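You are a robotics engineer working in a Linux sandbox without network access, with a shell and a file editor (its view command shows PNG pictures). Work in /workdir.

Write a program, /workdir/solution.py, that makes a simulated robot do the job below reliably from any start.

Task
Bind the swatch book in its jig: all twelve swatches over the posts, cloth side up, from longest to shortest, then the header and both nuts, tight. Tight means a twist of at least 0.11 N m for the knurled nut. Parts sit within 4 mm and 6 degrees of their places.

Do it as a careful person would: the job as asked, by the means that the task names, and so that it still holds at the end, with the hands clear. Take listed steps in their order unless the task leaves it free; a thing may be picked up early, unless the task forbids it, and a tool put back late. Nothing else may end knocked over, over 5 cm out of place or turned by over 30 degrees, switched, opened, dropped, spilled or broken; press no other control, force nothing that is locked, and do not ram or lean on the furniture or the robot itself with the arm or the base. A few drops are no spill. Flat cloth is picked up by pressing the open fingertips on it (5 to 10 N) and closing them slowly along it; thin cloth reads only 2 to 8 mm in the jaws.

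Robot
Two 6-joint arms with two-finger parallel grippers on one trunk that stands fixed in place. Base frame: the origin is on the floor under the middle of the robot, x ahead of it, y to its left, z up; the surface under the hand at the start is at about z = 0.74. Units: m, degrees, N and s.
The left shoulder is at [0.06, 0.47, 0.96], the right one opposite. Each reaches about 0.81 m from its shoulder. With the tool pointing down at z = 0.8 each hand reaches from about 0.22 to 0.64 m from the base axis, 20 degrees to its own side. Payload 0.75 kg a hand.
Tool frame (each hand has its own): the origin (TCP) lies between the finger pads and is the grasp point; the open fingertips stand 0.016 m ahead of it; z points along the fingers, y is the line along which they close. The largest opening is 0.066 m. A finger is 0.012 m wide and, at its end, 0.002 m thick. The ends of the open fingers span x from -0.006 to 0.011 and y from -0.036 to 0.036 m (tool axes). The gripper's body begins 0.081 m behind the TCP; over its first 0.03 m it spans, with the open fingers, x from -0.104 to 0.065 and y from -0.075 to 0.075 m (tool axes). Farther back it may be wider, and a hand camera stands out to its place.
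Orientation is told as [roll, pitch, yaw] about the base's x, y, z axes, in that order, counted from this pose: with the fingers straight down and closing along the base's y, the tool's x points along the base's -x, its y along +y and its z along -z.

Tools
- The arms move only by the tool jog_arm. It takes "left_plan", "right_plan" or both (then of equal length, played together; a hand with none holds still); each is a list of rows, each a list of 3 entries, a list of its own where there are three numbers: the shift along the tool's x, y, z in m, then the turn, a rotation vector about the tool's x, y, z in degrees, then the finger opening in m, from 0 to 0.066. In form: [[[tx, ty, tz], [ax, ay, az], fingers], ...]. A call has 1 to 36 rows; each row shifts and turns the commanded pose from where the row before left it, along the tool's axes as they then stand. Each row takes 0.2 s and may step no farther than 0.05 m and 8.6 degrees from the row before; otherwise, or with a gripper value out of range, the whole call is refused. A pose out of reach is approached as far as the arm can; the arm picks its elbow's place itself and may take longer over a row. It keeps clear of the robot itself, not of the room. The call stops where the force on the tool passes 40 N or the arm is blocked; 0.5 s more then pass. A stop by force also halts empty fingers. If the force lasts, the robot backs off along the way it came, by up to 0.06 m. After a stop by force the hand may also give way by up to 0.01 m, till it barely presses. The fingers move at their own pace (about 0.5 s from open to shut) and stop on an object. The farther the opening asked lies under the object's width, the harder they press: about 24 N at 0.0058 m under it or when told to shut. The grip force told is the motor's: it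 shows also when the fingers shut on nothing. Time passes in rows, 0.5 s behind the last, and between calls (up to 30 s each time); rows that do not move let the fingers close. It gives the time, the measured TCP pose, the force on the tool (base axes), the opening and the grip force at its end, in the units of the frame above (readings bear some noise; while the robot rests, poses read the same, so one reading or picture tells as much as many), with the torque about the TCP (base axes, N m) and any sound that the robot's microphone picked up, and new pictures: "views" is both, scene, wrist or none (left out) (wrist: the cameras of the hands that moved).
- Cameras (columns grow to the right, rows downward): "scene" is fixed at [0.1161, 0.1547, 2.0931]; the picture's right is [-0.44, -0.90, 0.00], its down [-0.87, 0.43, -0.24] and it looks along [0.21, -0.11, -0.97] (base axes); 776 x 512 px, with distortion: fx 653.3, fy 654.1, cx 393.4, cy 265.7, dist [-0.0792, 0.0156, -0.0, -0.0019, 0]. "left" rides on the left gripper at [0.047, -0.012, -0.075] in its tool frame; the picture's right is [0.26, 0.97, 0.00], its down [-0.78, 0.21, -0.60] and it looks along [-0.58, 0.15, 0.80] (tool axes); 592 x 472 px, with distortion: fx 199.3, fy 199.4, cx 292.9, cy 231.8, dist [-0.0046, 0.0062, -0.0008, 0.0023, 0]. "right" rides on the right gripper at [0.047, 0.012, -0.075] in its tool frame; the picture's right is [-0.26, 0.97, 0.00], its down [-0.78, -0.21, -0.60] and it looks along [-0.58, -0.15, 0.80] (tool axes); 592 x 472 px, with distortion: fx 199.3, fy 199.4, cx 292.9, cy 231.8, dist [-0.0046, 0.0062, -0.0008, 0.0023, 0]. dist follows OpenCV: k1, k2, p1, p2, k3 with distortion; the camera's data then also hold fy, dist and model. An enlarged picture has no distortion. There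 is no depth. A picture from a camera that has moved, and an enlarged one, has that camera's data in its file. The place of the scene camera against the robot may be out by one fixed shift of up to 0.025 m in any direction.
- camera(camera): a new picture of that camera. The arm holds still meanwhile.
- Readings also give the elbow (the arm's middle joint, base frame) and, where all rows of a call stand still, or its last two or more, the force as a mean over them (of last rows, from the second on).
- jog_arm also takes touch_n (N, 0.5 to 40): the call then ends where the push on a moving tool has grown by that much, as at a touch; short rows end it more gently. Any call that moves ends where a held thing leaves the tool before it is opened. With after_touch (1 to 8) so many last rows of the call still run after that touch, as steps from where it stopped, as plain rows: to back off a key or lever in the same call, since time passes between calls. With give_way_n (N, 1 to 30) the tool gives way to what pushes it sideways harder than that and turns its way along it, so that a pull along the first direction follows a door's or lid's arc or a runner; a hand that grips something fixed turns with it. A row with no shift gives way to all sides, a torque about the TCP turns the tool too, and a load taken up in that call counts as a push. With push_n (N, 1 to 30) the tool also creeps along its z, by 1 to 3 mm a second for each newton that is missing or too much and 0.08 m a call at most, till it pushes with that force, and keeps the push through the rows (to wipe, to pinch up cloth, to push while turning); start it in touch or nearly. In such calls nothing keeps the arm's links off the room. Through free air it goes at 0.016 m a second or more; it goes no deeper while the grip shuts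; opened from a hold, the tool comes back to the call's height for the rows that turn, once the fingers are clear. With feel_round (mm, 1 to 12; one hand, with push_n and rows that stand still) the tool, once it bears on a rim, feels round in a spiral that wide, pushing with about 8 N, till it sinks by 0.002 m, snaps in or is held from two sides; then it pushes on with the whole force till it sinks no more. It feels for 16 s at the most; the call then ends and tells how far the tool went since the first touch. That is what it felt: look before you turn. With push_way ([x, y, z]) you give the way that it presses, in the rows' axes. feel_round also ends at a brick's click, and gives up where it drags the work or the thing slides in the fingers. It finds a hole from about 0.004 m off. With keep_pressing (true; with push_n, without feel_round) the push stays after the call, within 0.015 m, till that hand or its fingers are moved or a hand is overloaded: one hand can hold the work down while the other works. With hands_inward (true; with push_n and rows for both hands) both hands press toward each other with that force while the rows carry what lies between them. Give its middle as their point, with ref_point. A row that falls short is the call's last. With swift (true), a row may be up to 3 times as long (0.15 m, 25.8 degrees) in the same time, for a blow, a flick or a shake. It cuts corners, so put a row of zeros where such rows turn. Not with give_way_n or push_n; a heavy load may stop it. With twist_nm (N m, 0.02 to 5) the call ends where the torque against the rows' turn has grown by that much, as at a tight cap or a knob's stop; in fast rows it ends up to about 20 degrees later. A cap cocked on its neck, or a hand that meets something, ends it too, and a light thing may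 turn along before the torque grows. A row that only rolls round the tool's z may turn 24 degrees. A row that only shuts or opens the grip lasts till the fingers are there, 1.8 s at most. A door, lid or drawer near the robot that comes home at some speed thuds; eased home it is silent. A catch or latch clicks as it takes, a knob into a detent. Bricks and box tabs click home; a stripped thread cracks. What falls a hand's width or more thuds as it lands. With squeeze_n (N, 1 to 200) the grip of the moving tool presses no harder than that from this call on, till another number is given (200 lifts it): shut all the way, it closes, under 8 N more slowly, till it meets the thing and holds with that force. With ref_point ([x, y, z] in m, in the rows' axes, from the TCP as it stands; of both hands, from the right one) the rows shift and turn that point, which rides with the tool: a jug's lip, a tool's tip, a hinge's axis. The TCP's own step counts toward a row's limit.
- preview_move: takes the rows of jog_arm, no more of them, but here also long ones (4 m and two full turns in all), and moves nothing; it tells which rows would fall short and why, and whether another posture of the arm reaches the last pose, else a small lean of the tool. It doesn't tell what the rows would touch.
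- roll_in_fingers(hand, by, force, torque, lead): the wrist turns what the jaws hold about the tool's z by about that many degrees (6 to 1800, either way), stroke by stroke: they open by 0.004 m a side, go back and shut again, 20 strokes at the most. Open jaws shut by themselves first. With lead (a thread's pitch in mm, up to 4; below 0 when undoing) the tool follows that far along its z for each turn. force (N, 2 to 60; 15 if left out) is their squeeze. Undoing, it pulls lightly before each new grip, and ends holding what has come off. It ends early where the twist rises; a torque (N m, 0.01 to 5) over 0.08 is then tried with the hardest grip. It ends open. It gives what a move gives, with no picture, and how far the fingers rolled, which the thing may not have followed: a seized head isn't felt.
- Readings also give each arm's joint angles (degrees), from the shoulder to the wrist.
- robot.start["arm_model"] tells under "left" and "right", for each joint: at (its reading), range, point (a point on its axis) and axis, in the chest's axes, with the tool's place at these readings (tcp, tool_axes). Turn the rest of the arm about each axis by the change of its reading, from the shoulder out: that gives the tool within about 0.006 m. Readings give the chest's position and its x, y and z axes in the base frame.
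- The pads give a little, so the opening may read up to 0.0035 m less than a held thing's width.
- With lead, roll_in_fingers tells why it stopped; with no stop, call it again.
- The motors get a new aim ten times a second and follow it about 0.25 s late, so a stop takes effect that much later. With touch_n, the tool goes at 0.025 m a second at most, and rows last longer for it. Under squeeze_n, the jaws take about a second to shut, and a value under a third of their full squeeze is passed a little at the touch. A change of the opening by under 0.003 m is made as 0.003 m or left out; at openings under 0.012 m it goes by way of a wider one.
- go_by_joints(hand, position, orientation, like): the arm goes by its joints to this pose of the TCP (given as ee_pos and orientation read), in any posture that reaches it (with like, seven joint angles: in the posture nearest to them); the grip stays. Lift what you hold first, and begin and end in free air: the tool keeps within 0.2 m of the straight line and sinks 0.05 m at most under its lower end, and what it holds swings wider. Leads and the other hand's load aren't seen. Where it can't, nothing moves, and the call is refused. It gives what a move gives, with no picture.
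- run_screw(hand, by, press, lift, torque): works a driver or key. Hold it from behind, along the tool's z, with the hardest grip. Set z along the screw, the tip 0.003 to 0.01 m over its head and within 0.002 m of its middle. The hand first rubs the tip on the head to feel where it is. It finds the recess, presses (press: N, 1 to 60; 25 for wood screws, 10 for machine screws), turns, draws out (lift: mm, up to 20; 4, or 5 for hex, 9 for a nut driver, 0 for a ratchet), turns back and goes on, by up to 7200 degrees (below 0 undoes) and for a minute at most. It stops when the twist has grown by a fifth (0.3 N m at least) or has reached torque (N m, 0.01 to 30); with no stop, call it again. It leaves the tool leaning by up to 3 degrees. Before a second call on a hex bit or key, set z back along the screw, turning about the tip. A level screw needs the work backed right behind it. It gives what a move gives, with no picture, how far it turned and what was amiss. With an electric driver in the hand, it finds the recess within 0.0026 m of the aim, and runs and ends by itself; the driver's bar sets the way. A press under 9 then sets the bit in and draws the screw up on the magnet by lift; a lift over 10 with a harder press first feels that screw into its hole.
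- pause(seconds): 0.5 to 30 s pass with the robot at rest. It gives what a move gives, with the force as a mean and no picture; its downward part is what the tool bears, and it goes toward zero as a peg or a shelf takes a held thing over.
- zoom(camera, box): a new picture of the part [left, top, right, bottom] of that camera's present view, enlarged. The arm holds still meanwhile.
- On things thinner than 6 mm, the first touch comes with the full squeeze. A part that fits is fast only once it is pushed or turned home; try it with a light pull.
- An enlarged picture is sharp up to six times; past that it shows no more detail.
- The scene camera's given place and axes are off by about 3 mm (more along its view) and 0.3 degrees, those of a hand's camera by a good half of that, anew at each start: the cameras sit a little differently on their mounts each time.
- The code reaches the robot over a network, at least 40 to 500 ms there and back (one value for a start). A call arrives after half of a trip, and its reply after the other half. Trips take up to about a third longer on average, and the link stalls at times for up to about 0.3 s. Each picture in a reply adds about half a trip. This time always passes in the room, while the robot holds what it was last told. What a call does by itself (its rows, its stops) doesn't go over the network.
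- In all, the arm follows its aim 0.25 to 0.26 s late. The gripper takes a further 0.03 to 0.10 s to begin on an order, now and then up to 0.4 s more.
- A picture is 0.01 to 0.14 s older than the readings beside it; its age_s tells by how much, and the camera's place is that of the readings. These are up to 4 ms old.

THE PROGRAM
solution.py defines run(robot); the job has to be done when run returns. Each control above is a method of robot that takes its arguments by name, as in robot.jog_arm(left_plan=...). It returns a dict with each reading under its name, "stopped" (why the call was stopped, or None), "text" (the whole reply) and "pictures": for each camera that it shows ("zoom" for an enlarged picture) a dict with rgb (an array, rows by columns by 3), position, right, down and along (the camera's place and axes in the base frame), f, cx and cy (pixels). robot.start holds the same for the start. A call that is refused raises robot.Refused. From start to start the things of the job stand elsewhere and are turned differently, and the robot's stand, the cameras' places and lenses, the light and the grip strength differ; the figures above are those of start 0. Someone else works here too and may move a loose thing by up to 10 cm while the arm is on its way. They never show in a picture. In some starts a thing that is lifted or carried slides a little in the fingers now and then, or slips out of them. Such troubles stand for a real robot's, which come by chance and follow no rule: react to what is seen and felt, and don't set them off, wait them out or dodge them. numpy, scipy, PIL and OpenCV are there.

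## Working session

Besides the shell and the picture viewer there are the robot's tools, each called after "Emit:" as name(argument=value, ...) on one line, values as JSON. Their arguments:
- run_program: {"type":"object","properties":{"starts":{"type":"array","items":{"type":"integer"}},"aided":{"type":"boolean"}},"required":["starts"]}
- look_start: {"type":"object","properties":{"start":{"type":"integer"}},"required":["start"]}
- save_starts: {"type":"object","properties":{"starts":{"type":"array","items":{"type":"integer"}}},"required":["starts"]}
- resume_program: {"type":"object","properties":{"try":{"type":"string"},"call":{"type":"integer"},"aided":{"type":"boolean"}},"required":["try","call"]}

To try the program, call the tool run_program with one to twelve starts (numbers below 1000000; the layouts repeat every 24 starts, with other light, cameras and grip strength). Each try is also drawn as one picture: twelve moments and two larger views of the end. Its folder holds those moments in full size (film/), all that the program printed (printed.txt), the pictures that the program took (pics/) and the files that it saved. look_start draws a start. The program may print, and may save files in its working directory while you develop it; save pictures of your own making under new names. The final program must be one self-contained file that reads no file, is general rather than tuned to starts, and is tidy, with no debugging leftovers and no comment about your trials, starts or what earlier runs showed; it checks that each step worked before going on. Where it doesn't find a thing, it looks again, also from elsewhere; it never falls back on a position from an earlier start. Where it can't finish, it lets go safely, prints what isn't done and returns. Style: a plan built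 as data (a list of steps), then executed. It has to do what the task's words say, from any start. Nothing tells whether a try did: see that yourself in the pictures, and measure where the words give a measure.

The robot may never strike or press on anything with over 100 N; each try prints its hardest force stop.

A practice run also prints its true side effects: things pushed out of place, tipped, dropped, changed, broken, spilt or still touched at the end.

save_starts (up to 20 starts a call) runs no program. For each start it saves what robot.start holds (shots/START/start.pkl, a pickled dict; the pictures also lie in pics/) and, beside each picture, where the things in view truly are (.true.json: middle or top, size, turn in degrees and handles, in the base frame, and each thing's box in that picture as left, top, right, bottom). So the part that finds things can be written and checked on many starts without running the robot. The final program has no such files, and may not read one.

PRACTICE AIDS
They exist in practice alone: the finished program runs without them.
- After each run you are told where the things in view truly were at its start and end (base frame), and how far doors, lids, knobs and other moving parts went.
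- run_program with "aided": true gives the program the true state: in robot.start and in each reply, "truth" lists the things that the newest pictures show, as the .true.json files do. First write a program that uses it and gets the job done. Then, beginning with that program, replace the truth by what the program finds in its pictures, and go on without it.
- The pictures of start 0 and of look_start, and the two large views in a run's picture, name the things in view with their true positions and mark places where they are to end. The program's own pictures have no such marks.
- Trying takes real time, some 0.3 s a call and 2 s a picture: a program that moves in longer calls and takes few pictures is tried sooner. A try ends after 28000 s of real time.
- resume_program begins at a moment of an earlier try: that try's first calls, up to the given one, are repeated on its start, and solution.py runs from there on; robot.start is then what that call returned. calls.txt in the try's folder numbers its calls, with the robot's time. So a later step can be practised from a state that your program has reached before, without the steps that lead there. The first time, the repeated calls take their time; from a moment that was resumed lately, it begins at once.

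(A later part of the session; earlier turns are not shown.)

```bash
cd /workdir; cat src/a_geometry.py src/b_view.py src/c_arm.py
```

```text
"""Binds the swatch book: twelve swatches over the posts, longest first, then header and nuts.

Lengths are in metres and angles in radians, except where the robot's interface asks for degrees.
A pose is a 4 x 4 matrix. A flat part's frame lies on its top face midway between its holes, with
x toward the holed end; a nut's frame lies on its top; a hand's frame lies between its fingertips.
"""
from contextlib import suppress
from dataclasses import dataclass, replace

import cv2
import numpy as np
from scipy import ndimage
from scipy.optimize import least_squares
from scipy.spatial.transform import Rotation

DEG = np.pi / 180
UP = np.array([0.0, 0.0, 1.0])
TABLE = 0.74
RIBS = 0.754

WIDTH = 0.058                 # of swatches and header
HEAD = 0.012                  # from the holes to the end of the part
HOLE_Y = 0.020
SWATCH_LENGTHS = [0.172 - 0.010 * i for i in range(12)]
SWATCH_THICK, SWATCH_HOLE = 0.005, 0.00365
HEADER_LENGTH, HEADER_THICK, HEADER_HOLE = 0.042, 0.010, 0.004
NUT_RADIUS, NUT_CROWN, NUT_FOOT, NUT_HEIGHT = 0.0083, 0.007, 0.0077, 0.016
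BACK_TOP, BACK_LENGTH, BACK_WIDTH = 0.755, 0.188, 0.072
POSTS_AHEAD = 0.076           # of the middle of the book's back
POST_TOP, POST_RADIUS, POST_CROWN, THREAD_LENGTH = 0.833, 0.003, 0.002, 0.010
TIP_ABOVE_HEADER, PITCH = 0.0096, 0.001
OPEN = 0.066


class Trouble(Exception):
    """A step did not work out."""


class Stopped(Trouble):
    """A move ended early."""


# ---------------------------------------------------------------- poses

inv = np.linalg.inv


def unit(v):
    v = np.asarray(v, float)
    return v / np.maximum(np.linalg.norm(v, axis=-1, keepdims=True), 1e-12)


def turn(rotvec):
    return cv2.Rodrigues(np.array(rotvec, float))[0]


def turn_of(R):
    return Rotation.from_matrix(R[:3, :3]).as_rotvec()


def frame(R=None, p=(0, 0, 0)):
    T = np.eye(4)
    T[:3, 3] = p
    if R is not None:
        T[:3, :3] = R
    return T


def shift(x=0.0, y=0.0, z=0.0):
    return frame(None, (x, y, z))


def level(x, y, z, yaw=0.0):
    return frame(turn((0, 0, yaw)), (x, y, z))


def apply(T, points):
    return np.asarray(points, float) @ T[:3, :3].T + T[:3, 3]


def nudge(T, d):
    return T @ frame(turn(d[3:6]), d[:3])


def gap(A, B):
    """Shift and turn from pose A to pose B, in A's axes."""
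    D = inv(A) @ B
    return np.r_[D[:3, 3], turn_of(D)]


def heading(T):
    return np.arctan2(-T[..., 0, 1], T[..., 1, 1])


def tilt(T):
    return np.arccos(np.clip(T[2, 2], -1, 1))


def levelled(T):
    return level(*T[:3, 3], heading(T))


def wrap(angle):
    return (angle + np.pi) % (2 * np.pi) - np.pi


DOWN = np.diag([-1.0, 1.0, -1.0])


def pointing(lean, yaw=0.0):
    """Hand turn: fingers down, then pointed forward by lean, then turned about the vertical."""
    return frame(turn((0, 0, yaw)) @ turn((0, -lean, 0)) @ DOWN)


# ---------------------------------------------------------------- pictures and model fitting

class View:
    """A picture with its camera."""

    def __init__(self, picture):
        self.img = picture["rgb"].astype(np.float32)
        self.height, self.width = self.img.shape[:2]
        self.focal = np.array([picture["f"], picture.get("fy", picture["f"])])
        self.centre = np.array([picture["cx"], picture["cy"]])
        self.dist = np.array(picture.get("dist", np.zeros(5)), float)
        axes = np.array([picture["right"], picture["down"], picture["along"]]).T
        self.T = frame(Rotation.from_matrix(axes).as_matrix(), picture["position"])
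        self.covered = np.zeros((self.height, self.width), np.uint8)

    def pixels(self, local):
        depth = np.maximum(local[..., 2], 1e-3)
        x, y = local[..., 0] / depth, local[..., 1] / depth
        k1, k2, p1, p2, k3 = self.dist
        r = np.minimum(x * x + y * y, 5)
        g = 1 + k1 * r + k2 * r * r + k3 * r ** 3
        bent = [x * g + 2 * p1 * x * y + p2 * (r + 2 * x * x), y * g + p1 * (r + 2 * y * y) + 2 * p2 * x * y]
        return np.stack(bent, -1) * self.focal + self.centre

    def project(self, points, T=np.eye(4)):
        return self.pixels(apply(inv(self.T) @ T, points))

    def scale(self, point):
        """Pixels to the metre at a point."""
        return self.focal[0] / max(apply(inv(self.T), point)[2], 1e-3)

    def shows(self, uv, margin=2):
        u, v = uv[..., 0], uv[..., 1]
        inside = (u > margin) & (u < self.width - 1 - margin) & (v > margin) & (v < self.height - 1 - margin)
        rows, cols = np.clip(v, 0, self.height - 1).astype(int), np.clip(u, 0, self.width - 1).astype(int)
        return inside & (self.covered[rows, cols] == 0)

    def sample(self, uv):
        grid = np.asarray(uv, np.float32).reshape(len(uv), -1, 2)
        values = cv2.remap(self.img, grid[..., 0], grid[..., 1], cv2.INTER_LINEAR, borderMode=cv2.BORDER_REPLICATE)
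        return values.reshape(np.shape(uv)[:-1] + (3,))

    def cover(self, points, T=np.eye(4), margin=0.0):
        """Marks the outline of a convex body as hiding what is behind it."""
        hull = cv2.convexHull(np.clip(self.project(points, T), -9000, 9000).round().astype(np.int32))
        cv2.fillConvexPoly(self.covered, hull, 1)
        if margin >= 1:
            cv2.polylines(self.covered, [hull], True, 1, int(2 * margin))

    def patch(self, T, xs, ys):
        """The picture on a grid in a pose's xy plane, where it is seen, and the grid's points."""
        grid = np.stack(list(np.meshgrid(xs, ys, indexing="ij")) + [np.zeros((len(xs), len(ys)))], -1)
        local = apply(inv(self.T) @ T, grid)
        uv = self.pixels(local)
        return self.sample(uv), self.shows(uv) & (local[..., 2] > 0.02), apply(T, grid)

    def colour(self, T, xs, ys):
        values, seen, _ = self.patch(T, xs, ys)
        return np.median(values[seen], axis=0) if seen.sum() >= 3 else None


def whiteness(rgb):
    return rgb.min(-1)


def darkness(rgb):
    return -rgb.mean(-1)


def any_colour(rgb):
    return rgb


def likeness(colour):
    return any_colour if colour is None else lambda rgb: -np.linalg.norm(rgb - colour, axis=-1) / np.sqrt(3)


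def line(a, b, outward, count):
    """Edge samples, one to a row: place, tangent, outward direction."""
    a, b = np.array(a, float), np.array(b, float)
    along = (np.arange(count)[:, None] + 0.5) / count
    return np.c_[a + along * (b - a), np.tile(unit(b - a), (count, 1)), np.tile(outward, (count, 1))]


def arc(centre, radius, count, outward=1, start=0.0, span=2 * np.pi):
    angle = start + (np.arange(count) + 0.5) * span / count
    ray = np.c_[np.cos(angle), np.sin(angle), np.zeros(count)]
    return np.c_[np.array(centre) + radius * ray, np.cross(UP, ray), outward * ray]


def project_edges(view, edges, local):
    """Place, tangent and outward normal of each edge sample in the picture."""
    uv = view.pixels(apply(local, edges[:, :3]))
    along = unit(view.pixels(apply(local, edges[:, :3] + 1e-4 * edges[:, 3:6])) - uv)
    normal = np.c_[-along[:, 1], along[:, 0]]
    outward = view.pixels(apply(local, edges[:, :3] + 1e-4 * edges[:, 6:9])) - uv
    return uv, along, normal * np.where((outward * normal).sum(1) < 0, -1, 1)[:, None]


def find_edges(view, edges, local, reach, channel):
    """Looks across each edge sample for a fall of the channel (for any step, if it has colours)."""
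    uv, along, normal = project_edges(view, edges, local)
    steps = np.arange(-reach - 2, reach + 2.01, 0.5)
    across = uv[:, None] + steps[None, :, None] * normal[:, None]
    profile = channel(sum(view.sample(across + k * along[:, None]) for k in (-1.5, 0, 1.5)) / 3)
    fall = profile[:, :-2] - profile[:, 2:]
    fall = (fall[:, :-2] + 2 * fall[:, 1:-1] + fall[:, 2:]) / 4
    if fall.ndim == 3:
        fall = np.linalg.norm(fall, axis=2) / np.sqrt(3)
    steps = steps[2:-2]
    peak = np.argmax((fall * np.exp(-0.5 * (steps / reach) ** 2))[:, 1:-1], axis=1) + 1
    a, b, c = (fall[np.arange(len(peak)), peak + k] for k in (-1, 0, 1))
    offset = steps[peak] + 0.5 * np.clip(0.5 * (a - c) / np.minimum(a - 2 * b + c, -1e-6), -1, 1)
    found = uv + offset[:, None] * normal
    seen = view.shows(uv) & view.shows(found)
    return found, normal, seen, np.clip((b - 1.5) / 5, 0, 1)


def align(view, groups, start, reach):
    """The pose, moved across the line of sight to where its edges best meet those of the picture."""
    local = inv(view.T) @ start
    shrink = min(1 / (0.0005 * view.scale(start[:3, 3])), 1.0)
    small = cv2.resize(view.img, None, fx=shrink, fy=shrink, interpolation=cv2.INTER_AREA)
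    half = int(reach * view.scale(start[:3, 3]) * shrink) + 1
    offsets = np.mgrid[-half:half + 1, -half:half + 1][::-1]
    score = -0.15 * (offsets ** 2).sum(0) / half ** 2
    for edges, channel, _ in groups(start)[:2]:
        values = np.float32(channel(small)).reshape(small.shape[:2] + (-1,))
        slopes = np.stack([ndimage.gaussian_filter(values, (1, 1, 0), order=order) for order in ((0, 1, 0), (1, 0, 0))], -1)
        slopes = np.pad(slopes, [(half, half)] * 2 + [(0, 0)] * 2)
        uv, normals = project_edges(view, edges, local)[::2]
        for (u, v), normal in zip(((uv + 0.5) * shrink).astype(int)[view.shows(uv)], normals[view.shows(uv)]):
            fall = -slopes[v:v + 2 * half + 1, u:u + 2 * half + 1] @ normal
            fall = fall[..., 0] if fall.shape[2] == 1 else np.linalg.norm(fall, axis=2) / np.sqrt(3)
            score += cv2.dilate(np.tanh(fall / 3), np.ones((3, 3))) / len(edges)
    score = cv2.GaussianBlur(score, (0, 0), 1)
    best = offsets.reshape(2, -1)[:, np.argmax(score)] / shrink
    return view.T @ shift(*(best / view.focal * local[2, 3])) @ local


@dataclass
class Fit:
    T: np.ndarray
    seen: np.ndarray          # for each group of edges, the share that the picture shows
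    support: np.ndarray       # and the share of those that lie on an edge of the picture
    weight: np.ndarray        # inverse covariance of the pose, in its own axes


def fit_pose(view, groups, start, doubt, search, prior=None):
    """Moves a model till its edges lie on those of the picture.

    groups(pose) lists (edges, channel, roughness); doubt is that of the prior pose along and about
    its axes; search is how far from the start the edges are looked for. As blur moves an edge
    toward its dark side, each group may also swell or shrink a little.
    """
    to_camera = inv(view.T)
    local = to_camera @ start
    anchor = local if prior is None else to_camera @ prior
    scale = view.scale(start[:3, 3])
    member = np.vstack([np.tile(row, (len(e), 1)) for row, (e, _, _) in zip(np.eye(len(groups(start))), groups(start))])
    swell = np.zeros(member.shape[1])
    firmness = 1 / np.r_[doubt, swell + 0.4] ** 2
    for reach in np.geomspace(max(search * scale, 3.0), max(2.0, 0.0005 * scale), 5):
        sets = groups(view.T @ local)
        points = np.vstack([e[:, :3] for e, _, _ in sets])
        parts = [find_edges(view, e, local, reach, channel) for e, channel, _ in sets]
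        found, normal, seen, clear = (np.concatenate(column) for column in zip(*parts))
        noise = member @ [np.hypot(0.4, rough * scale) for _, _, rough in sets]

        def misses(pose):
            return ((view.pixels(apply(pose, points)) - found) * normal).sum(1) + member @ swell
        slope = np.c_[np.array([(misses(nudge(local, 1e-5 * d)) - misses(local)) / 1e-5 for d in np.eye(6)]).T, member]
        for _ in range(4):
            miss = misses(local)
            trust = seen * clear / (1 + (miss / np.hypot(reach / 4, noise)) ** 2) ** 2 / noise ** 2
            weight = slope.T @ (trust[:, None] * slope) + np.diag(firmness)
            step = -np.linalg.solve(weight, slope.T @ (trust * miss) + firmness * np.r_[gap(anchor, local), swell])
            local, swell = nudge(local, step[:6]), swell + step[6:]
    good = seen & (clear > 0.3) & (abs(misses(local)) < 2 * noise + 0.3)
    weight = weight[:6, :6] - weight[:6, 6:] @ np.linalg.solve(weight[6:, 6:], weight[6:, :6]) - np.diag(firmness[:6])
    return Fit(view.T @ local, seen @ member / member.sum(0), good @ member / np.maximum(seen @ member, 1), weight)


# ---------------------------------------------------------------- an arm

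JOINTS = [0, 1, 3, 4, 5, 6]
FINGERTIPS = shift(0.0025, 0, 0.016)          # in the frame of the robot's TCP
TIP_HALF = 0.0049
STRAIGHT, STRETCH = 0.606, 0.594              # from shoulder to wrist: the most there is, and the most in use
CALIBRATION_DOUBT = np.r_[np.array([0.7, 1, 1, 3, 3, 3]) * DEG,      # joint offsets
                          [0.02, 0.02, 0.01], [0.4 * DEG] * 3,       # base
                          [0.001, 0.001, 0.002], [0.2 * DEG] * 3,    # hand
                          [1.5 * DEG] * 5]                           # sag for each metre of lever
MOUNT_DOUBT = [0.002] * 3 + [0.25 * DEG] * 3
# A joint sticks till its command is this far ahead, going the negative or the positive way.
LEAD = np.array([[-0.12, -0.3, -0.9, -0.25, -0.35, -0.2], [0.12, -0.3, 0.0, 0.2, 0.25, 0.1]]) * DEG
LEAD_DOUBT = np.array([0.08, 0.35, 0.25, 0.12, 0.15, 0.1]) * DEG
LIFT_LEAD = 3.6 * DEG                         # more for the shoulder going up, for each metre of lever
JITTER = np.array([0.0008] * 3 + [0.12 * DEG] * 3)                   # with which a command is carried out


def finger_edges(opening):
    edges = []
    for side in (-1, 1):
        near, far = np.array([TIP_HALF, side * opening / 2, 0]), np.array([-TIP_HALF, side * opening / 2, 0])
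        inner, outer = np.array([-0.38, side * 0.11, -1]), np.array([0.19, side * 0.47, -1])
        back = near + (0, side * 0.00247, 0)
        edges += [line(near + 0.15 * (far - near), near + 0.85 * (far - near), (0, -side, 0), 10),
                  line(far + 0.002 * inner, far + 0.02 * inner, (0, -side, 0), 12),
                  line(back + 0.002 * outer, back + 0.02 * outer, (1, 0, 0), 12)]
    return np.vstack(edges)


def finger_corners(opening, side):
    y = opening / 2
    corners = [(TIP_HALF, y, 0), (-TIP_HALF, y, 0), (TIP_HALF, y + 0.0025, 0),
               (-0.028, y + 0.0066, -0.06), (0.0163, y + 0.031, -0.06), (0.027, y + 0.0066, -0.06)]
    return np.array(corners) * (1, side, 1)


class Arm:
    """One arm: where its fingertips truly are, and how to get them somewhere in spite of friction."""

    def __init__(self, robot, name):
        self.robot, self.name = robot, name
        self.side = 1 if name == "left" else -1
        model, chest = robot.start["arm_model"][name], np.array(robot.start["chest position"])
        self.zero = np.array(model["at"])[JOINTS] * DEG
        self.limits = np.array(model["range"])[JOINTS] * DEG
        self.points = np.array(model["point"])[JOINTS] + chest
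        self.axes = unit(np.array(model["axis"])[JOINTS])
        self.home = frame(Rotation.from_matrix(np.array(model["tool_axes"]).T).as_matrix(), model["tcp"] + chest)
        self.wrist = apply(inv(self.home @ FINGERTIPS), self.points[4])
        self.errors = np.zeros(len(CALIBRATION_DOUBT))
        self.lens = View(robot.start["pictures"][name])
        self.told_mount = inv(self.home @ FINGERTIPS) @ self.lens.T
        self.mount = self.told_mount
        self.opening = OPEN
        self.held = self.load = None          # the part in the fingers, and its pose in the hand's frame
        self.taken_at = None                  # the hand's pose as it took that part
        self.read(robot.start)
        self.command, self.in_step = self.tcp, False          # after a stop, the command is only roughly known
        self.way = np.zeros(6)
        self.lead, self.lead_doubt = LEAD.ravel().copy(), np.diag(np.tile(LEAD_DOUBT, 2) ** 2)

    # ---- kinematics

    def chain(self, q):
        """The TCP as the motors would tell it, and its Jacobian."""
        R, p, axes, points = np.eye(3), np.zeros(3), [], []
        for axis, point, angle in zip(self.axes, self.points, q - self.zero):
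            axes.append(R @ axis)
            points.append(R @ point + p)
            R = R @ turn(axis * angle)
            p = points[-1] - R @ point
        T = frame(R, p) @ self.home
        return T, np.c_[np.cross(axes, T[:3, 3] - points), axes].T

    def hand(self, q, errors=None):
        """The true pose of the fingertips at these joint readings."""
        e = self.errors if errors is None else errors
        lever = self.chain(q)[1][2]
        sag = [0, e[18] * lever[1] + e[19] * lever[2], e[20] * lever[2], e[21] * lever[3], e[22] * lever[4], 0]
        base = nudge(shift(*self.points[1]), e[6:12]) @ shift(*-self.points[1])
        return nudge(base @ self.chain(q + e[:6] + sag)[0] @ FINGERTIPS, e[12:18])

    def joints_for_tcp(self, T, q):
        for _ in range(30):
            here, J = self.chain(q)
            miss = np.r_[T[:3, 3] - here[:3, 3], turn_of(T @ inv(here))]
            if abs(miss).max() < 2e-6:
                return q
            step = np.linalg.solve(J.T @ J + 1e-7 * np.eye(6), J.T @ miss)
            q = q + step * min(1.0, 0.3 / abs(step).max())
        raise Trouble("a pose is out of reach")

    def joints_for(self, T, q):
        for _ in range(3):
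            q = self.joints_for_tcp(T @ inv(self.hand(q)) @ self.chain(q)[0], q)
        return q

    def outstretch(self, T):
        """The line from the shoulder to the wrist for a pose of the hand."""
        return T[..., :3, :3] @ self.wrist + T[..., :3, 3] - self.points[1] - self.errors[6:9]

    def slopes(self, T):
        """How steeply the upper arm rises, and how far the wrist is bent, for a pose of the hand."""
        span = self.outstretch(T)
        length = np.linalg.norm(span, axis=-1)
        rise, fold = np.arcsin(span[..., 2] / length), np.arccos(np.minimum(length / STRAIGHT, 1))
        forearm = unit(span * (1, 1, 0)) * np.cos(rise - fold)[..., None] + UP * np.sin(rise - fold)[..., None]
        bend = np.arccos(np.clip((forearm * T[..., :3, 2]).sum(-1), -1, 1))
        return rise + fold, np.where(T[..., 2, 2] < forearm[..., 2] + 0.3 * bend, bend, 0)

    @property
    def lowest_slope(self):
        return self.slopes(self.hand(np.array([35 * DEG, self.limits[1, 1], 40 * DEG, 0, 25 * DEG, 0])))[0]

    def azimuth(self, T):
        """The direction from the shoulder to a place."""
        return np.arctan2(T[..., 1, 3] - self.points[1, 1], T[..., 0, 3] - self.points[1, 0])

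    def allowed(self, q):
        margin = np.array([3, 0, 22, 3, 3, 4]) * DEG
        return bool(np.all((q > self.limits[:, 0] + margin) & (q < self.limits[:, 1] - margin)) and q[4] > 8 * DEG)

    def posture(self, T):
        """Joint readings that put the hand there, elbow up; None if there are none."""
        span = self.outstretch(T)
        if np.linalg.norm(span) > STRETCH or np.hypot(*span[:2]) < 0.15:
            return None
        azimuth = np.arctan2(span[1], span[0])
        q = np.array([-self.side * azimuth, 20 * DEG, 90 * DEG, 0, 60 * DEG, -self.side * wrap(azimuth - heading(T))])
        try:
            q = self.joints_for(T, q)
        except Trouble:
            return None
        q[5] = wrap(q[5])
        return q if self.allowed(q) else None

    def pulled_in(self, T, spare=0.002):
        """The pose, drawn toward the shoulder as far as the reach demands."""
        span = self.outstretch(T)
        excess = np.hypot(*span[:2]) - np.sqrt((STRETCH - spare) ** 2 - span[2] ** 2)
        return shift(*(-max(excess, 0) * unit(span[:2]))) @ T

    # ---- readings

    def read(self, reply):
        self.reply = reply
        R = Rotation.from_euler("xyz", reply[self.name + "_orientation"], degrees=True).as_matrix() @ DOWN
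        self.tcp = frame(R, reply[self.name + "_ee_pos"])
        self.width = reply[self.name + "_gripper_width"]
        q = np.array(reply[self.name + "_joint angles"])[JOINTS] * DEG
        here, J = self.chain(q)
        weigh = np.diag([1e4] * 3 + [1e3] * 3) ** 2
        miss = np.r_[self.tcp[:3, 3] - here[:3, 3], turn_of(self.tcp @ inv(here))]
        self.q = q + np.linalg.solve(J.T @ weigh @ J + 1e6 * np.eye(6), J.T @ weigh @ miss)

    @property
    def pose(self):
        return self.hand(self.q) @ inv(self.chain(self.q)[0]) @ self.tcp

    def look(self, points=None, T=np.eye(4)):
        """A picture from the hand's camera; enlarged around the points, if any are given."""
        if points is None:
            view = View(self.robot.camera(camera=self.name)["pictures"][self.name])
        else:
            self.lens.T = self.pose @ self.mount
            view = enlarged(self.robot, self.name, self.lens, apply(T, points))
        told = view.T @ inv(self.told_mount) @ inv(FINGERTIPS)
        view.hand = self.hand(self.q) @ inv(self.chain(self.q)[0]) @ told
        view.T = view.hand @ self.mount
        for side in (-1, 1):
            view.cover(finger_corners(self.width, side), view.hand, margin=2 + view.focal[0] / 200)
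        return view

    # ---- motion

    def swing_to(self, q):
        """A free move by the joints, which also makes the commanded pose known."""
        goal = self.chain(q + self.lead_at(q, np.zeros(6))[0])[0]
        angles = Rotation.from_matrix(goal[:3, :3] @ DOWN).as_euler("xyz", degrees=True)
        self.read(self.robot.go_by_joints(hand=self.name, position=goal[:3, 3].tolist(), orientation=angles.tolist(),
                                          like=np.insert(q / DEG, 2, 0).tolist()))
        self.command, self.in_step, self.way = goal, True, np.zeros(6)

    def leg(self, A, B, q, step):
        """Joint readings, a row apart, that take the hand from A to B with the wrist on a straight line."""
        start, end = apply(A, self.wrist), apply(B, self.wrist)
        yaw = wrap(heading(B) - heading(A))
        for spin in (yaw, yaw - np.sign(yaw) * 2 * np.pi):
            rest = turn_of(inv(A) @ level(0, 0, 0, -spin) @ B)
            count = int(np.ceil(max(np.linalg.norm(B[:3, 3] - A[:3, 3]) / step, np.linalg.norm(end - start) / step,
                                    np.hypot(spin, np.linalg.norm(rest)) / min(8 * DEG, step * 6), 1)))
            path = [q]
            for t in np.arange(1, count + 1) / count:
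                R = turn((0, 0, t * spin)) @ A[:3, :3] @ turn(t * rest)
                path.append(self.joints_for(frame(R, start + t * (end - start) - R @ self.wrist), path[-1]))
            if all(self.allowed(p) for p in path[-1:]) and max(abs(p[5]) for p in path) < self.limits[5, 1]:
                return path[1:]
        raise Trouble("the joints do not allow a move")

    def move(self, *poses, step=0.03, free=True, **options):
        """Takes the hand through the poses; free says that nothing should hold it back."""
        path, last = [], self.pose
        for T in poses:
            path += self.leg(last, T, path[-1] if path else self.q, step)
            last = T
        self.follow(path, free, **options)

    def lead_at(self, q, way):
        """How far the command has to be ahead of the joints, and how that rests on what was learnt."""
        share = np.c_[np.diag(1 - way), np.diag(1 + way)] / 2
        lead = share @ self.lead
        lead[1] += share[1, 1] * LIFT_LEAD * self.chain(q)[1][2, 1]
        return lead, share

    def follow(self, path, free=True, **options):
        """Plays joint readings as rows, each led by the lag that friction and sag will cause."""
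        stuck_at, before, way, aims = self.q, self.q, np.zeros(6), []
        for q in path:
            moving = abs(q - stuck_at) > 0.04 * DEG
            way, stuck_at = np.where(moving, np.sign(q - stuck_at), way), np.where(moving, q, stuck_at)
            aims.append(np.minimum(q + self.lead_at(q, way)[0], self.limits[:, 1] - 0.2 * DEG))
        self.play([self.chain(q)[0] for q in aims], **options)
        self.way = np.where(way == 0, self.way, way)
        if free and self.in_step:
            self.learn(aims[-1] - self.q, way, self.q - before, len(path) > 1)

    def learn(self, lag, way, travel, surely_moved):
        """Updates the leads from the joints that slid, or that should have and did not."""
        drift = np.tile(LEAD_DOUBT, 2) * (0.12 + 0.6 * abs(travel[1:5]).max())
        self.lead_doubt += np.diag(drift ** 2)
        expected, share = self.lead_at(self.q, way)
        surprise = lag - expected
        telling = (way != 0) & (surely_moved | (way * travel > 0.05 * DEG) | (way * surprise > 0))
        spread = inv(self.chain(self.q)[1]) * JITTER
        noise = (spread @ spread.T + np.diag(LEAD_DOUBT / 4) ** 2)[np.ix_(telling, telling)]
        share = share[telling]
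        gain = self.lead_doubt @ share.T @ inv(share @ self.lead_doubt @ share.T + noise)
        self.lead += gain @ surprise[telling]
        self.lead_doubt -= gain @ share @ self.lead_doubt

    def play(self, commands, **options):
        rows, aims = [], [self.command]
        for T in commands:
            d = gap(aims[-1], T)
            count = int(max(np.linalg.norm(d[:3]) / 0.048, np.linalg.norm(d[3:]) / (8.4 * DEG))) + 1
            for k in range(count):
                d = gap(aims[-1], T) / (count - k)
                rows.append([d[:3].tolist(), (d[3:] / DEG).tolist(), self.opening])
                aims.append(nudge(aims[-1], d))
        for first in range(0, len(rows), 36):
            self.read(self.robot.jog_arm(**{self.name + "_plan": rows[first:first + 36]}, **options))
            self.command = aims[min(first + 36, len(rows))]
            if self.reply["stopped"] or "out of reach" in self.reply["text"]:
                self.command, self.in_step = self.chain(self.q + self.lead_at(self.q, np.zeros(6))[0])[0], False
                raise Stopped(self.reply["stopped"] or "a pose is out of reach")

    def grip(self, opening):
        self.opening = opening
        self.play([self.command])

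    def creep(self, T, point=(0, 0, 0), free=True, stir=0.0):
        """A short move that brings a point riding with the hand to where it is at this pose, and stirs it there.

        The hand rather leans a little than turn back a stiff joint, which would land less exactly.
        """
        weigh = 1 / np.array([0.0002, 0.0002, 0.0005, 1.0 * DEG, 1.0 * DEG, 0.2 * DEG])
        ease = np.array([5, 1, 1, 5, 5, 5]) * DEG
        for _ in range(3):
            q = self.q
            for _ in range(2):
                here, (tcp, J) = self.hand(q) @ inv(self.hand(self.q)) @ self.pose, self.chain(q + self.errors[:6])
                J[:3] += np.cross(J[3:].T, apply(inv(here @ inv(FINGERTIPS)), apply(here, point)) @ tcp[:3, :3].T).T
                miss = np.r_[apply(T, point) - apply(here, point), turn_of(T @ inv(here))]
                q = q + np.linalg.lstsq(np.r_[weigh[:, None] * J, np.diag(1 / ease)], np.r_[weigh * miss, (self.q - q) / ease], rcond=None)[0]
            slight = ((q - self.q) * self.way < 0) & (abs(q - self.q) < np.array([0, 0.2, 0.5, 0, 0, 0]) * DEG)
            ease = np.where(slight, 1e-6, ease)
        count = int(np.linalg.norm(apply(T, point) - apply(self.pose, point)) / 0.005) + 1
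        path = [self.q + (q - self.q) * (k + 1) / count for k in range(count)]
        if stir:
            sway = np.linalg.pinv(J[:2] * (1, 0, 0, 0, 1, 0))
            path += [q + sway @ (np.cos(k * 0.8), np.sin(k * 0.8)) * stir * np.sin(np.pi * k / 24) for k in range(1, 25)]
        self.follow(path, free)

    def miss(self, T, point=(0, 0, 0)):
        return apply(self.pose, point) - apply(T, point)

    def settle(self, T, point=(0, 0, 0), across=0.001, height=0.002, tries=5):
        """Creeps till the point is at its place; tells whether it got there."""
        for attempt in range(tries + 1):
            miss = self.miss(T, point)
            askew = abs(turn_of(self.pose @ inv(T))[2]) * HOLE_Y
            note("   settle", attempt, mm(miss), mm(askew))
            if np.hypot(*miss[:2]) + askew < across and abs(miss[2]) < height:
                return True
            if attempt < tries:
                self.creep(T, point)
        return False


def enlarged(robot, camera, whole, points):
    """An enlarged picture of the part of a camera's view that holds the points."""
    uv = whole.project(points)
    size = np.array([whole.width, whole.height], float)
    low, high = np.clip(uv.min(0), 0, size), np.clip(uv.max(0), 0, size)
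    half = size / 2 * np.clip(((high - low) / size).max(), 1 / 6, 0.98)
    middle = np.clip((low + high) / 2, half, size - half)
    box = [int(v) for v in np.r_[middle - half, middle + half]]
    return View(robot.zoom(camera=camera, box=box)["pictures"]["zoom"])
```

```bash
cd /workdir; cat src/d_parts.py src/f_calibrate.py
```

```text
# ---------------------------------------------------------------- the parts and how they look

@dataclass(eq=False)
class Part:
    kind: str                 # "swatch", "header" or "nut"
    name: str
    length: float
    thick: float
    post: float = 0.0         # a nut's place across the book
    T: np.ndarray = None      # where it was last seen, None if that is not known
    placed: bool = False
    tint: np.ndarray = None   # a swatch's colour against the table's
    to_go: float = 0.0        # how far a nut on its post has yet to run down, by the count of its turns

    def corners(self, grow=0.0):
        if self.kind == "nut":
            outline = arc((0, 0, 0), NUT_RADIUS + grow, 12)[:, :2]
        else:
            outline = [(x, y) for x in (HEAD + grow, HEAD - self.length - grow) for y in (-WIDTH / 2 - grow, WIDTH / 2 + grow)]
        return np.array([(x, y, z) for x, y in outline for z in (0, -self.thick)])

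    def footprint(self):
        low, high = self.corners().min(0), self.corners().max(0)
        return np.array([(x, y, 0) for x in np.linspace(low[0], high[0], int(self.length / 0.008) + 2) for y in np.linspace(low[1], high[1], 7)])

    def middle(self):
        return np.array([0 if self.kind == "nut" else HEAD - self.length / 2, 0, 0])


def box_outline(eye, front, back, half, drop, sides="fblr", spacing=0.003):
    """Edges of a flat box; those that face the eye are taken lower by drop."""
    edges = []
    for name, a, b, outward in (("f", (front, -half), (front, half), (1, 0, 0)), ("b", (back, -half), (back, half), (-1, 0, 0)),
                                ("l", (back, half), (front, half), (0, 1, 0)), ("r", (back, -half), (front, -half), (0, -1, 0))):
        if name in sides:
            a, b = np.r_[a, 0], np.r_[b, 0]
            lower, inset = UP * drop * (np.dot(eye - a, outward) > 0), 0.002 * unit(b - a)
            count = int(np.clip(np.linalg.norm(b - a) / spacing, 6, 30))
            edges.append(line(a + inset - lower, b - inset - lower, outward, count))
    return np.vstack(edges)


def hole_rims(radius):
    return np.vstack([arc((0, y, 0), radius, 12, outward=-1) for y in (-HOLE_Y, HOLE_Y)])


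def eye_in(view, T):
    return apply(inv(T), view.T[:3, 3])


def cloth_colour(view, T):
    return view.colour(T, np.linspace(-0.044, -0.018, 9), np.linspace(-0.022, 0.022, 15))


def swatch_edges(view, part, T):
    cloth, tail = likeness(cloth_colour(view, T)), HEAD - part.length

    def groups(pose):
        eye = eye_in(view, pose)
        return [(hole_rims(SWATCH_HOLE), whiteness, 0.0001),
                (box_outline(eye, HEAD, -HEAD, WIDTH / 2, 0, "flr"), whiteness, 0.0001),
                (box_outline(eye, -HEAD, tail, WIDTH / 2, 0, "lr"), cloth, 0.0003),
                (box_outline(eye, -HEAD, tail, WIDTH / 2, 0, "b"), cloth, 0.001)]
    return groups


def header_edges(view, part, T):
    like = likeness(view.colour(T, np.linspace(-0.008, 0.009, 7), np.linspace(-0.013, 0.013, 9)))

    def groups(pose):
        return [(hole_rims(HEADER_HOLE), like, 0.0001),
                (box_outline(eye_in(view, pose), HEAD, HEAD - part.length, WIDTH / 2, 0), like, 0.0001)]
    return groups


def cylinder_sides(eye, centre, radius, top, bottom, count):
    """The two lines along which an upright cylinder turns away from the eye."""
    to_eye = eye[:2] - centre
    middle, half = np.arctan2(to_eye[1], to_eye[0]), np.arccos(min(radius / np.linalg.norm(to_eye), 1))
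    rays = [np.array([np.cos(middle + s * half), np.sin(middle + s * half), 0]) for s in (-1, 1)]
    return np.vstack([line(np.r_[centre, top] + radius * r, np.r_[centre, bottom] + radius * r, r, count) for r in rays]), middle, half


def nut_edges(view, part, T):
    def groups(pose):
        eye = eye_in(view, pose)
        sides, middle, half = cylinder_sides(eye, np.zeros(2), NUT_RADIUS, -0.003, -NUT_HEIGHT + 0.003, 7)
        crown = NUT_RADIUS if eye[2] > 0.5 else NUT_CROWN
        foot = arc((0, 0, -NUT_HEIGHT), NUT_FOOT, 14, start=middle - 0.6 * half, span=1.2 * half)
        return [(arc((0, 0, 0), crown, 24), any_colour, 0.0001), (np.vstack([sides, foot]), any_colour, 0.0002)]
    return groups


def tip_edges(view):
    def groups(pose):
        sides, middle, _ = cylinder_sides(eye_in(view, pose), np.zeros(2), POST_RADIUS - 0.0001, -0.0015, -0.008, 10)
        return [(arc((0, 0, 0), POST_CROWN, 10, start=middle + np.pi - 1.3, span=2.6), any_colour, 0.00005), (sides, any_colour, 0.0001),
                (arc((0, 0, 0), POST_CROWN, 8, start=middle - 1.3, span=2.6), any_colour, 0.0001)]
    return groups


def edges_of(view, part, T):
    return {"swatch": swatch_edges, "header": header_edges, "nut": nut_edges}[part.kind](view, part, T)


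def fit_part(view, part, start, doubt, search, prior=None):
    return fit_pose(view, edges_of(view, part, start), start, doubt, search, prior)


def locate(view, part, expected, doubt, reach):
    """Fits a part that may be as far as reach from where it is expected."""
    start = align(view, edges_of(view, part, expected), expected, reach)
    return fit_part(view, part, start, doubt, 0.0015, expected)


def convincing(fit, least=0.6):
    """Whether the first two groups of edges, which tell what the thing is, were both found."""
    return bool(np.all(fit.seen[:2] > 0.35) and np.all(fit.support[:2] > least))


def plausible(fit):
    """The same for a part of which fingers or posts hide some edges."""
    return convincing(fit, 0.45) and fit.support[:2].sum() > 1.3


def fit_tip(view, header, y):
    """The tip of the post that stands out of this hole of the header."""
    middle = levelled(header) @ shift(0, y, TIP_ABOVE_HEADER)
    away = unit((middle[:3, 3] - view.T[:3, 3]) * (1, 1, 0))
    fits = [fit_pose(view, tip_edges(view), shift(*(along * away + aside * np.cross(UP, away))) @ middle,
                     [0.001, 0.001, 0.0002, 1e-4, 1e-4, 1e-4], 0.0005, middle)
            for along in (-0.001, 0, 0.001) for aside in (-0.0005, 0.0005)]
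    best = max(fits, key=lambda fit: fit.support @ fit.seen)
    note("  tip", mm(gap(middle, best.T)[:3]), best.seen.round(2), best.support.round(2))
    return best.T if convincing(best) and np.linalg.norm(gap(middle, best.T)[:2]) < 0.002 else middle


def sight_post(view, tip, reach):
    """How far to the left and up a post appears from this tip, found by its thread; None if it does not show."""
    grain, eye = 0.0001, eye_in(view, tip)
    upright = tip @ frame(turn((0, 90 * DEG, 0)))
    downs, lefts = np.arange(-0.002, 0.025, grain), np.arange(-0.006 - reach, 0.006 + reach, grain)
    values, seen, _ = view.patch(upright, downs, lefts)
    grey = values.mean(2)

    def along_post(img, top, bottom):
        rows = (downs > top) & (downs < bottom)
        return (img * seen)[rows].sum(0) / np.maximum(seen[rows].sum(0), 20)

    def beside(profile, offset):
        return [ndimage.shift(profile, side * offset / grain, order=1) for side in (-1, 1)]
    ripple = ndimage.uniform_filter1d(grey, 10, axis=1)
    ripple = abs(ndimage.gaussian_filter1d(ripple, 1.5, axis=0) - ndimage.uniform_filter1d(ripple, 10, axis=0))
    ripple = ndimage.uniform_filter1d(along_post(np.tanh(ripple / 4), 0.004, 0.01), 45)
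    edge = np.linalg.norm(ndimage.gaussian_filter(values, (8, 1.2, 0), order=(0, 1, 0)), axis=2)
    edge = along_post(np.tanh(edge / 6), 0.003, 0.025)
    radius = POST_RADIUS * np.hypot(*eye[:2]) / abs(eye[0]) - 0.00005
    score = np.sqrt(np.prod(beside(edge, radius), axis=0)) + ripple - np.mean(beside(ripple, 0.0052), axis=0)
    column = np.argmax(score * (abs(lefts) < reach))
    middle = abs(lefts - lefts[column]) < 0.0018
    shade = ndimage.uniform_filter1d(values[:, middle].mean(1), 20, axis=0)
    rough = ndimage.uniform_filter1d(abs(ndimage.gaussian_filter(grey, (1.2, 3), order=(1, 0)))[:, middle].mean(1), 20)
    step = np.linalg.norm(np.roll(shade, 10, axis=0) - np.roll(shade, -10, axis=0), axis=1) / np.sqrt(3)
    fall = (step + 4 * np.roll(rough, 8) - 12 * np.roll(rough, -14)) * ndimage.minimum_filter1d(seen[:, middle].all(1), 30)
    expected = THREAD_LENGTH + POST_RADIUS * eye[2] / np.hypot(*eye[:2])
    row = np.argmax(fall * (abs(downs - expected) < reach))
    note("   post score %.2f fall %.0f" % (score[column], fall[row]))
    return None if score[column] < 0.45 or fall[row] < 12 else (lefts[column], expected - downs[row])


def fit_posts(view, posts, reach=0.004):
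    """The pose of the posts' tips near the given one; None unless both show."""
    rows, sighted = list(np.diag(1 / np.array([0.002, 0.003, 0.001]))), [0, 0, 0]
    for y in (-HOLE_Y, HOLE_Y):
        tip = posts @ shift(y=y)
        found, eye = sight_post(view, tip, reach), eye_in(view, tip) + THREAD_LENGTH * UP
        if found is None:
            return None
        rows += [np.array([-eye[1] / eye[0], 1, 0]) / 0.0001, np.array([-eye[2] / eye[0], 0, 1]) / 0.0003]
        sighted += [found[0] / 0.0001, found[1] / 0.0003]
    offset, strain = np.linalg.lstsq(np.array(rows), sighted, rcond=None)[:2]
    return posts @ shift(*offset) if strain[0] < 40 else None


# ---------------------------------------------------------------- searching a level plane in a picture

CELL = 0.001


def span(middle, half):
    return np.arange(middle - half, middle + half, CELL)


def peaks(score, least, apart, most=400):
    score = np.float32(score)
    found = np.argwhere((score == cv2.dilate(score, np.ones((2 * apart + 1,) * 2))) & (score > least))
    return found[np.argsort(-score[tuple(found.T)])][:most]


def find_heads(view, z, xs, ys):
    """Poses of white heads with two holes; which way each points is left open."""
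    values, seen, points = view.patch(shift(z=z), xs, ys)
    white = cv2.GaussianBlur(whiteness(values), (0, 0), 0.8)
    ring = np.min([np.roll(white, (round(6.2 * np.cos(a)), round(6.2 * np.sin(a))), (0, 1)) for a in np.arange(8) * np.pi / 4], axis=0)
    holes = peaks(cv2.GaussianBlur((ring - white) / (ring + 20) * seen * (ring > 70), (0, 0), 0.8), 0.08, 3)
    places, levels = points[tuple(holes.T)], ring[tuple(holes.T)]
    heads = []
    for i, j in np.argwhere(np.triu(abs(np.linalg.norm(places[:, None] - places, axis=2) - 2 * HOLE_Y) < 0.006)):
        across = places[i] - places[j]
        T = level(*(places[i] + places[j]) / 2, np.arctan2(-across[0], across[1]))
        between, shown, _ = view.patch(T, np.linspace(-0.008, 0.008, 9), np.linspace(-0.012, 0.012, 13))
        if shown.mean() > 0.6 and np.percentile(whiteness(between[shown]), 3) > 0.8 * min(levels[i], levels[j]):
            red, _, blue = np.median(between[shown], axis=0)
            if blue < 1.2 * red:
                heads.append(T)
    return heads


def cloth_length(view, T):
    """The length of a swatch with this head: as far as the first step in colour behind it."""
    xs = -np.arange(0.02, 0.19, CELL / 2)
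    values = view.patch(T, xs, np.linspace(-0.025, 0.025, 26))[0]
    values = ndimage.uniform_filter(values, (2, 5, 1))
    step = np.median(np.linalg.norm(values[6:] - values[:-6], axis=2), axis=1)
    first = np.argmax(step > 14 + 2 * np.median(step[:40]))
    return HEAD - xs[3 + first + np.argmax(step[first:first + 6])]


def find_swatches(view, z, xs, ys, depth_doubt):
    """Pose and length of each swatch that lies cloth side up, the clearest first."""
    fits, found = [], []
    for head in find_heads(view, z, xs, ys):
        ways = [fit_part(view, Part("swatch", "", max(cloth_length(view, T), SWATCH_LENGTHS[-1]), SWATCH_THICK), T,
                         [0.03, 0.03, depth_doubt, 0.003, 0.003, 0.1], 0.002) for T in (head, head @ level(0, 0, 0, np.pi))]
        fits.append(max(ways, key=lambda fit: fit.support[2] + 0.3 * fit.support[3]))
    for fit in sorted(fits, key=lambda fit: -fit.support.sum()):
        length = cloth_length(view, fit.T)
        new = all(np.linalg.norm(gap(fit.T, T)[:2]) > 0.02 for T, _ in found)
        if new and convincing(fit, 0.7) and fit.support[2] > 0.4 and length > 0.05:
            found.append((fit.T, length))
    return found


def best_rectangle(score, points, length, width, yaws):
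    """The pose (of its middle) of the rectangle that stands out most from a band around it."""
    reach = int(np.hypot(length, width) / 2 / CELL) + 8
    x, y = np.mgrid[-reach:reach + 1, -reach:reach + 1] * CELL
    best = (-np.inf, None)
    for yaw in yaws:
        out = np.maximum(abs(x * np.cos(yaw) + y * np.sin(yaw)) - length / 2, abs(y * np.cos(yaw) - x * np.sin(yaw)) - width / 2)
        inside, band = out < 0, (out > 0) & (out < 0.006)
        match = cv2.filter2D(np.float32(score), -1, np.float32(inside / inside.sum() - band / band.sum()), borderType=cv2.BORDER_CONSTANT)
        at = np.unravel_index(np.argmax(match), match.shape)
        if match[at] > best[0]:
            best = (match[at], level(*points[at], yaw))
    return best


def navy(ratio):
    """How much a colour, given as its ratio to the table's, is that of the book's covers."""
    red, green, blue = np.moveaxis(ratio, -1, 0)
    tint = (blue - red) / (blue + red + 0.05)
    return np.clip((tint - 0.08) / 0.1, 0, 1) * (tint < 0.5) * (green > 0.25) * (green < 1.2) * (green < 0.9 * blue) * (green > red)


def find_header(view, part, table, z, xs, ys, depth_doubt):
    values, seen, points = view.patch(shift(z=z), xs, ys)
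    match, T = best_rectangle(navy(values / table) * seen, points, part.length, WIDTH, np.arange(0, 180, 7.5) * DEG)
    if match < 0.35:
        return None

    def lettering(pose):
        return np.percentile(view.patch(pose, span(-0.018, 0.006), span(0, 0.013))[0][..., 0], 90)
    T = max((T @ level(0, 0, 0, yaw) @ shift(*-part.middle()) for yaw in (0, np.pi)), key=lettering)
    fit = fit_part(view, part, T, [0.03, 0.03, depth_doubt, 0.003, 0.003, 0.1], 0.003)
    return fit.T if convincing(fit, 0.5) else None


def find_nuts(view, table, z, xs, ys, depth_doubt, most):
    values, seen, points = view.patch(shift(z=z), xs, ys)
    red, green, blue = np.moveaxis(values / table, -1, 0)
    brass = np.maximum(np.clip(((green - blue) / (green + blue + 0.05) - 0.12) / 0.15, 0, 1) * (red > 0.7 * green) * (green > 0.7),
                       np.clip((green - 1.55) / 0.2, 0, 1)) * seen
    radius = np.hypot(*np.mgrid[-15:16, -15:16]) * CELL
    top, ring = radius < NUT_RADIUS - CELL, (radius > NUT_RADIUS + CELL) & (radius < 0.015)
    score = cv2.filter2D(np.float32(brass), -1, np.float32(top / top.sum() - ring / ring.sum()))
    nuts, nut = [], Part("nut", "", 2 * NUT_RADIUS, NUT_HEIGHT)
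    for at in peaks(score, 0.45, 8, most + 6):
        fit = fit_part(view, nut, level(*points[tuple(at)]), [0.03, 0.03, depth_doubt, 1e-4, 1e-4, 1e-4], 0.002)
        if fit.support[0] > 0.7:
            nuts.append(fit.T)
    return nuts[:most]


# ---------------------------------------------------------------- where a hand truly is

TRAVEL = 0.875                # height of the fingertips on the way from place to place


def park_pose(arm):
    return shift(0.02, arm.side * 0.22, 0.92) @ pointing(0, -arm.side * 90 * DEG)


def raised(T, z):
    return shift(z=max(z - T[2, 3], 0)) @ T


def within_reach(arm, T):
    """The pose, leaned forward as far as the shoulder's lower stop demands."""
    for lean in np.arange(0, 8, 0.5) * DEG:
        leaned = T @ frame(turn((0, -lean, 0)))
        if arm.slopes(leaned)[0] > arm.lowest_slope + 0.2 * DEG:
            return leaned
    raise Trouble("a pose is out of reach")


def travel(arm, T):
    """Up, across and down."""
    if not arm.in_step:
        arm.move(arm.pulled_in(raised(arm.pose, TRAVEL)), step=0.015)
        arm.swing_to(arm.q)
    arm.move(arm.pulled_in(raised(arm.pose, TRAVEL)), arm.pulled_in(raised(T, TRAVEL)), T)


def fit_fingers(arm, view):
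    """The place of the camera on the hand, from the fingers in its picture, and how sure that is."""
    covered, view.covered = view.covered, np.zeros_like(view.covered)
    edges = finger_edges(arm.width)
    fit = fit_pose(view, lambda pose: [(edges, darkness, 0.0)], view.T @ inv(arm.mount), MOUNT_DOUBT, 0.003,
                   view.T @ inv(arm.told_mount))
    view.covered = covered
    return gap(view.T @ inv(arm.told_mount), fit.T), fit.support[0]


def match_heads(view, swatches, slack):
    """Pairs the heads in a picture with known swatches, allowing for one common shift."""
    x, y = view.T[:2, 3] + 0.1 * view.T[:2, 2]
    heads = find_heads(view, RIBS + SWATCH_THICK, span(x, 0.25), span(y, 0.25))
    if not heads:
        return []
    offsets = np.array([[T[:2, 3] - part.T[:2, 3] for part in swatches] for T in heads])
    shifts = [d for d in offsets.reshape(-1, 2) if np.linalg.norm(d) < slack] + [np.zeros(2)]
    common = max(shifts, key=lambda d: np.exp(-((offsets - d) ** 2).sum(2) / 0.02 ** 2).sum() - np.linalg.norm(d) / 0.1)
    pairs = []
    for i, j in np.argwhere(np.linalg.norm(offsets - common, axis=2) < 0.025):
        T = heads[i] @ level(0, 0, 0, 0 if heads[i][:3, 0] @ swatches[j].T[:3, 0] > 0 else np.pi)
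        fit = fit_part(view, swatches[j], T, [0.02, 0.02, 0.02, slack, slack, 0.1], 0.002)
        if convincing(fit):
            pairs.append((swatches[j], fit.T))
    return pairs


def calibrate(arm, table):
    """Learns the arm's errors from pictures of the swatches, taken with the hand in several postures."""
    swatches = [part for part in table.swatches if part.T is not None and not part.placed]
    own = sorted(swatches, key=lambda part: -arm.side * part.T[1, 3])[:6]
    board, posts = np.mean([part.T[:2, 3] for part in own], axis=0), table.posts[:2, 3]
    holes = np.array([(0, -HOLE_Y, 0), (0, HOLE_Y, 0)])
    sightings, mounts = [], []

    def misses(scaled):
        rows = [scaled]
        for q, told, known, rays in sightings:
            local = apply(inv(arm.hand(q, scaled * CALIBRATION_DOUBT) @ told @ arm.mount), known)
            rows.append((local - rays * np.linalg.norm(local, axis=1)[:, None]).ravel() / 0.001)
        return np.concatenate(rows)

    for place, z, lean, yaw in [(board - (0.03, 0), 0.92, 0, 0), (board, 0.88, 0, -50), (board + (0.06, 0), 0.88, 30, 0),
                                (board - (0.1, 0), 0.88, -10, 25), (board - (0.08, 0.1 * arm.side), 0.88, 25, -80),
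                                (posts - (0.16, 0), 0.88, 0, 60), (posts - (0.05, 0), 0.88, 30, 0),
                                (posts, 0.88, 20, -50), (posts - (0.06, 0), 0.88, 10, 10)]:
        arm.move(arm.pulled_in(shift(*place, z) @ pointing(lean * DEG, arm.side * yaw * DEG), 0.01))
        view = arm.look()
        mounts.append(fit_fingers(arm, view))
        best = sorted(mounts, key=lambda m: -m[1])[:max(len(mounts) * 2 // 3, 1)]
        arm.mount = inv(nudge(inv(arm.told_mount), np.median([m[0] for m in best], axis=0)))
        pairs = match_heads(view, swatches, 0.025 if len(sightings) > 1 else 0.06)
        if len(pairs) >= 2:
            sightings.append((arm.q, inv(arm.hand(arm.q)) @ view.hand, np.vstack([apply(part.T, holes) for part, _ in pairs]),
                              unit(np.vstack([apply(inv(view.T) @ T, holes) for _, T in pairs]))))
            result = least_squares(misses, arm.errors / CALIBRATION_DOUBT, loss="soft_l1", f_scale=2)
            arm.errors = result.x * CALIBRATION_DOUBT
        note("cal", arm.name, len(pairs), "fingers %.2f" % mounts[-1][1], mm(mounts[-1][0][:3]),
             "before", mm(np.mean([gap(p.T, T)[:3] for p, T in pairs], axis=0)) if pairs else None, "rms %.2f" % np.std(result.fun[23:]) if sightings else "")
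    note("errors", np.round(arm.errors[:6] / DEG, 2), mm(arm.errors[6:9]), np.round(arm.errors[9:12] / DEG, 2), mm(arm.errors[12:15]), np.round(arm.errors[15:] / DEG, 2))
    if len(sightings) < 4 or np.median(abs(result.fun[len(CALIBRATION_DOUBT):])) > 1.5:
        raise Trouble("the %s hand could not be located" % arm.name)


def look_around(arm, table, part):
    """Looks for a part with a hand's camera, from one place after another."""
    for x, y in [(0.25, 0.35), (0.45, 0.35), (0.62, 0.3), (0.52, 0.12), (0.4, -0.02), (0.22, 0.08)]:
        if part.T is None:
            travel(arm, arm.pulled_in(shift(x, arm.side * y, 0.88) @ pointing(0), 0.01))
            view = arm.look()
            x, y = view.T[:2, 3] + 0.1 * view.T[:2, 2]
            table.spot(view, table_colour(view), span(x, 0.18), span(y, 0.18), 0.01)
```

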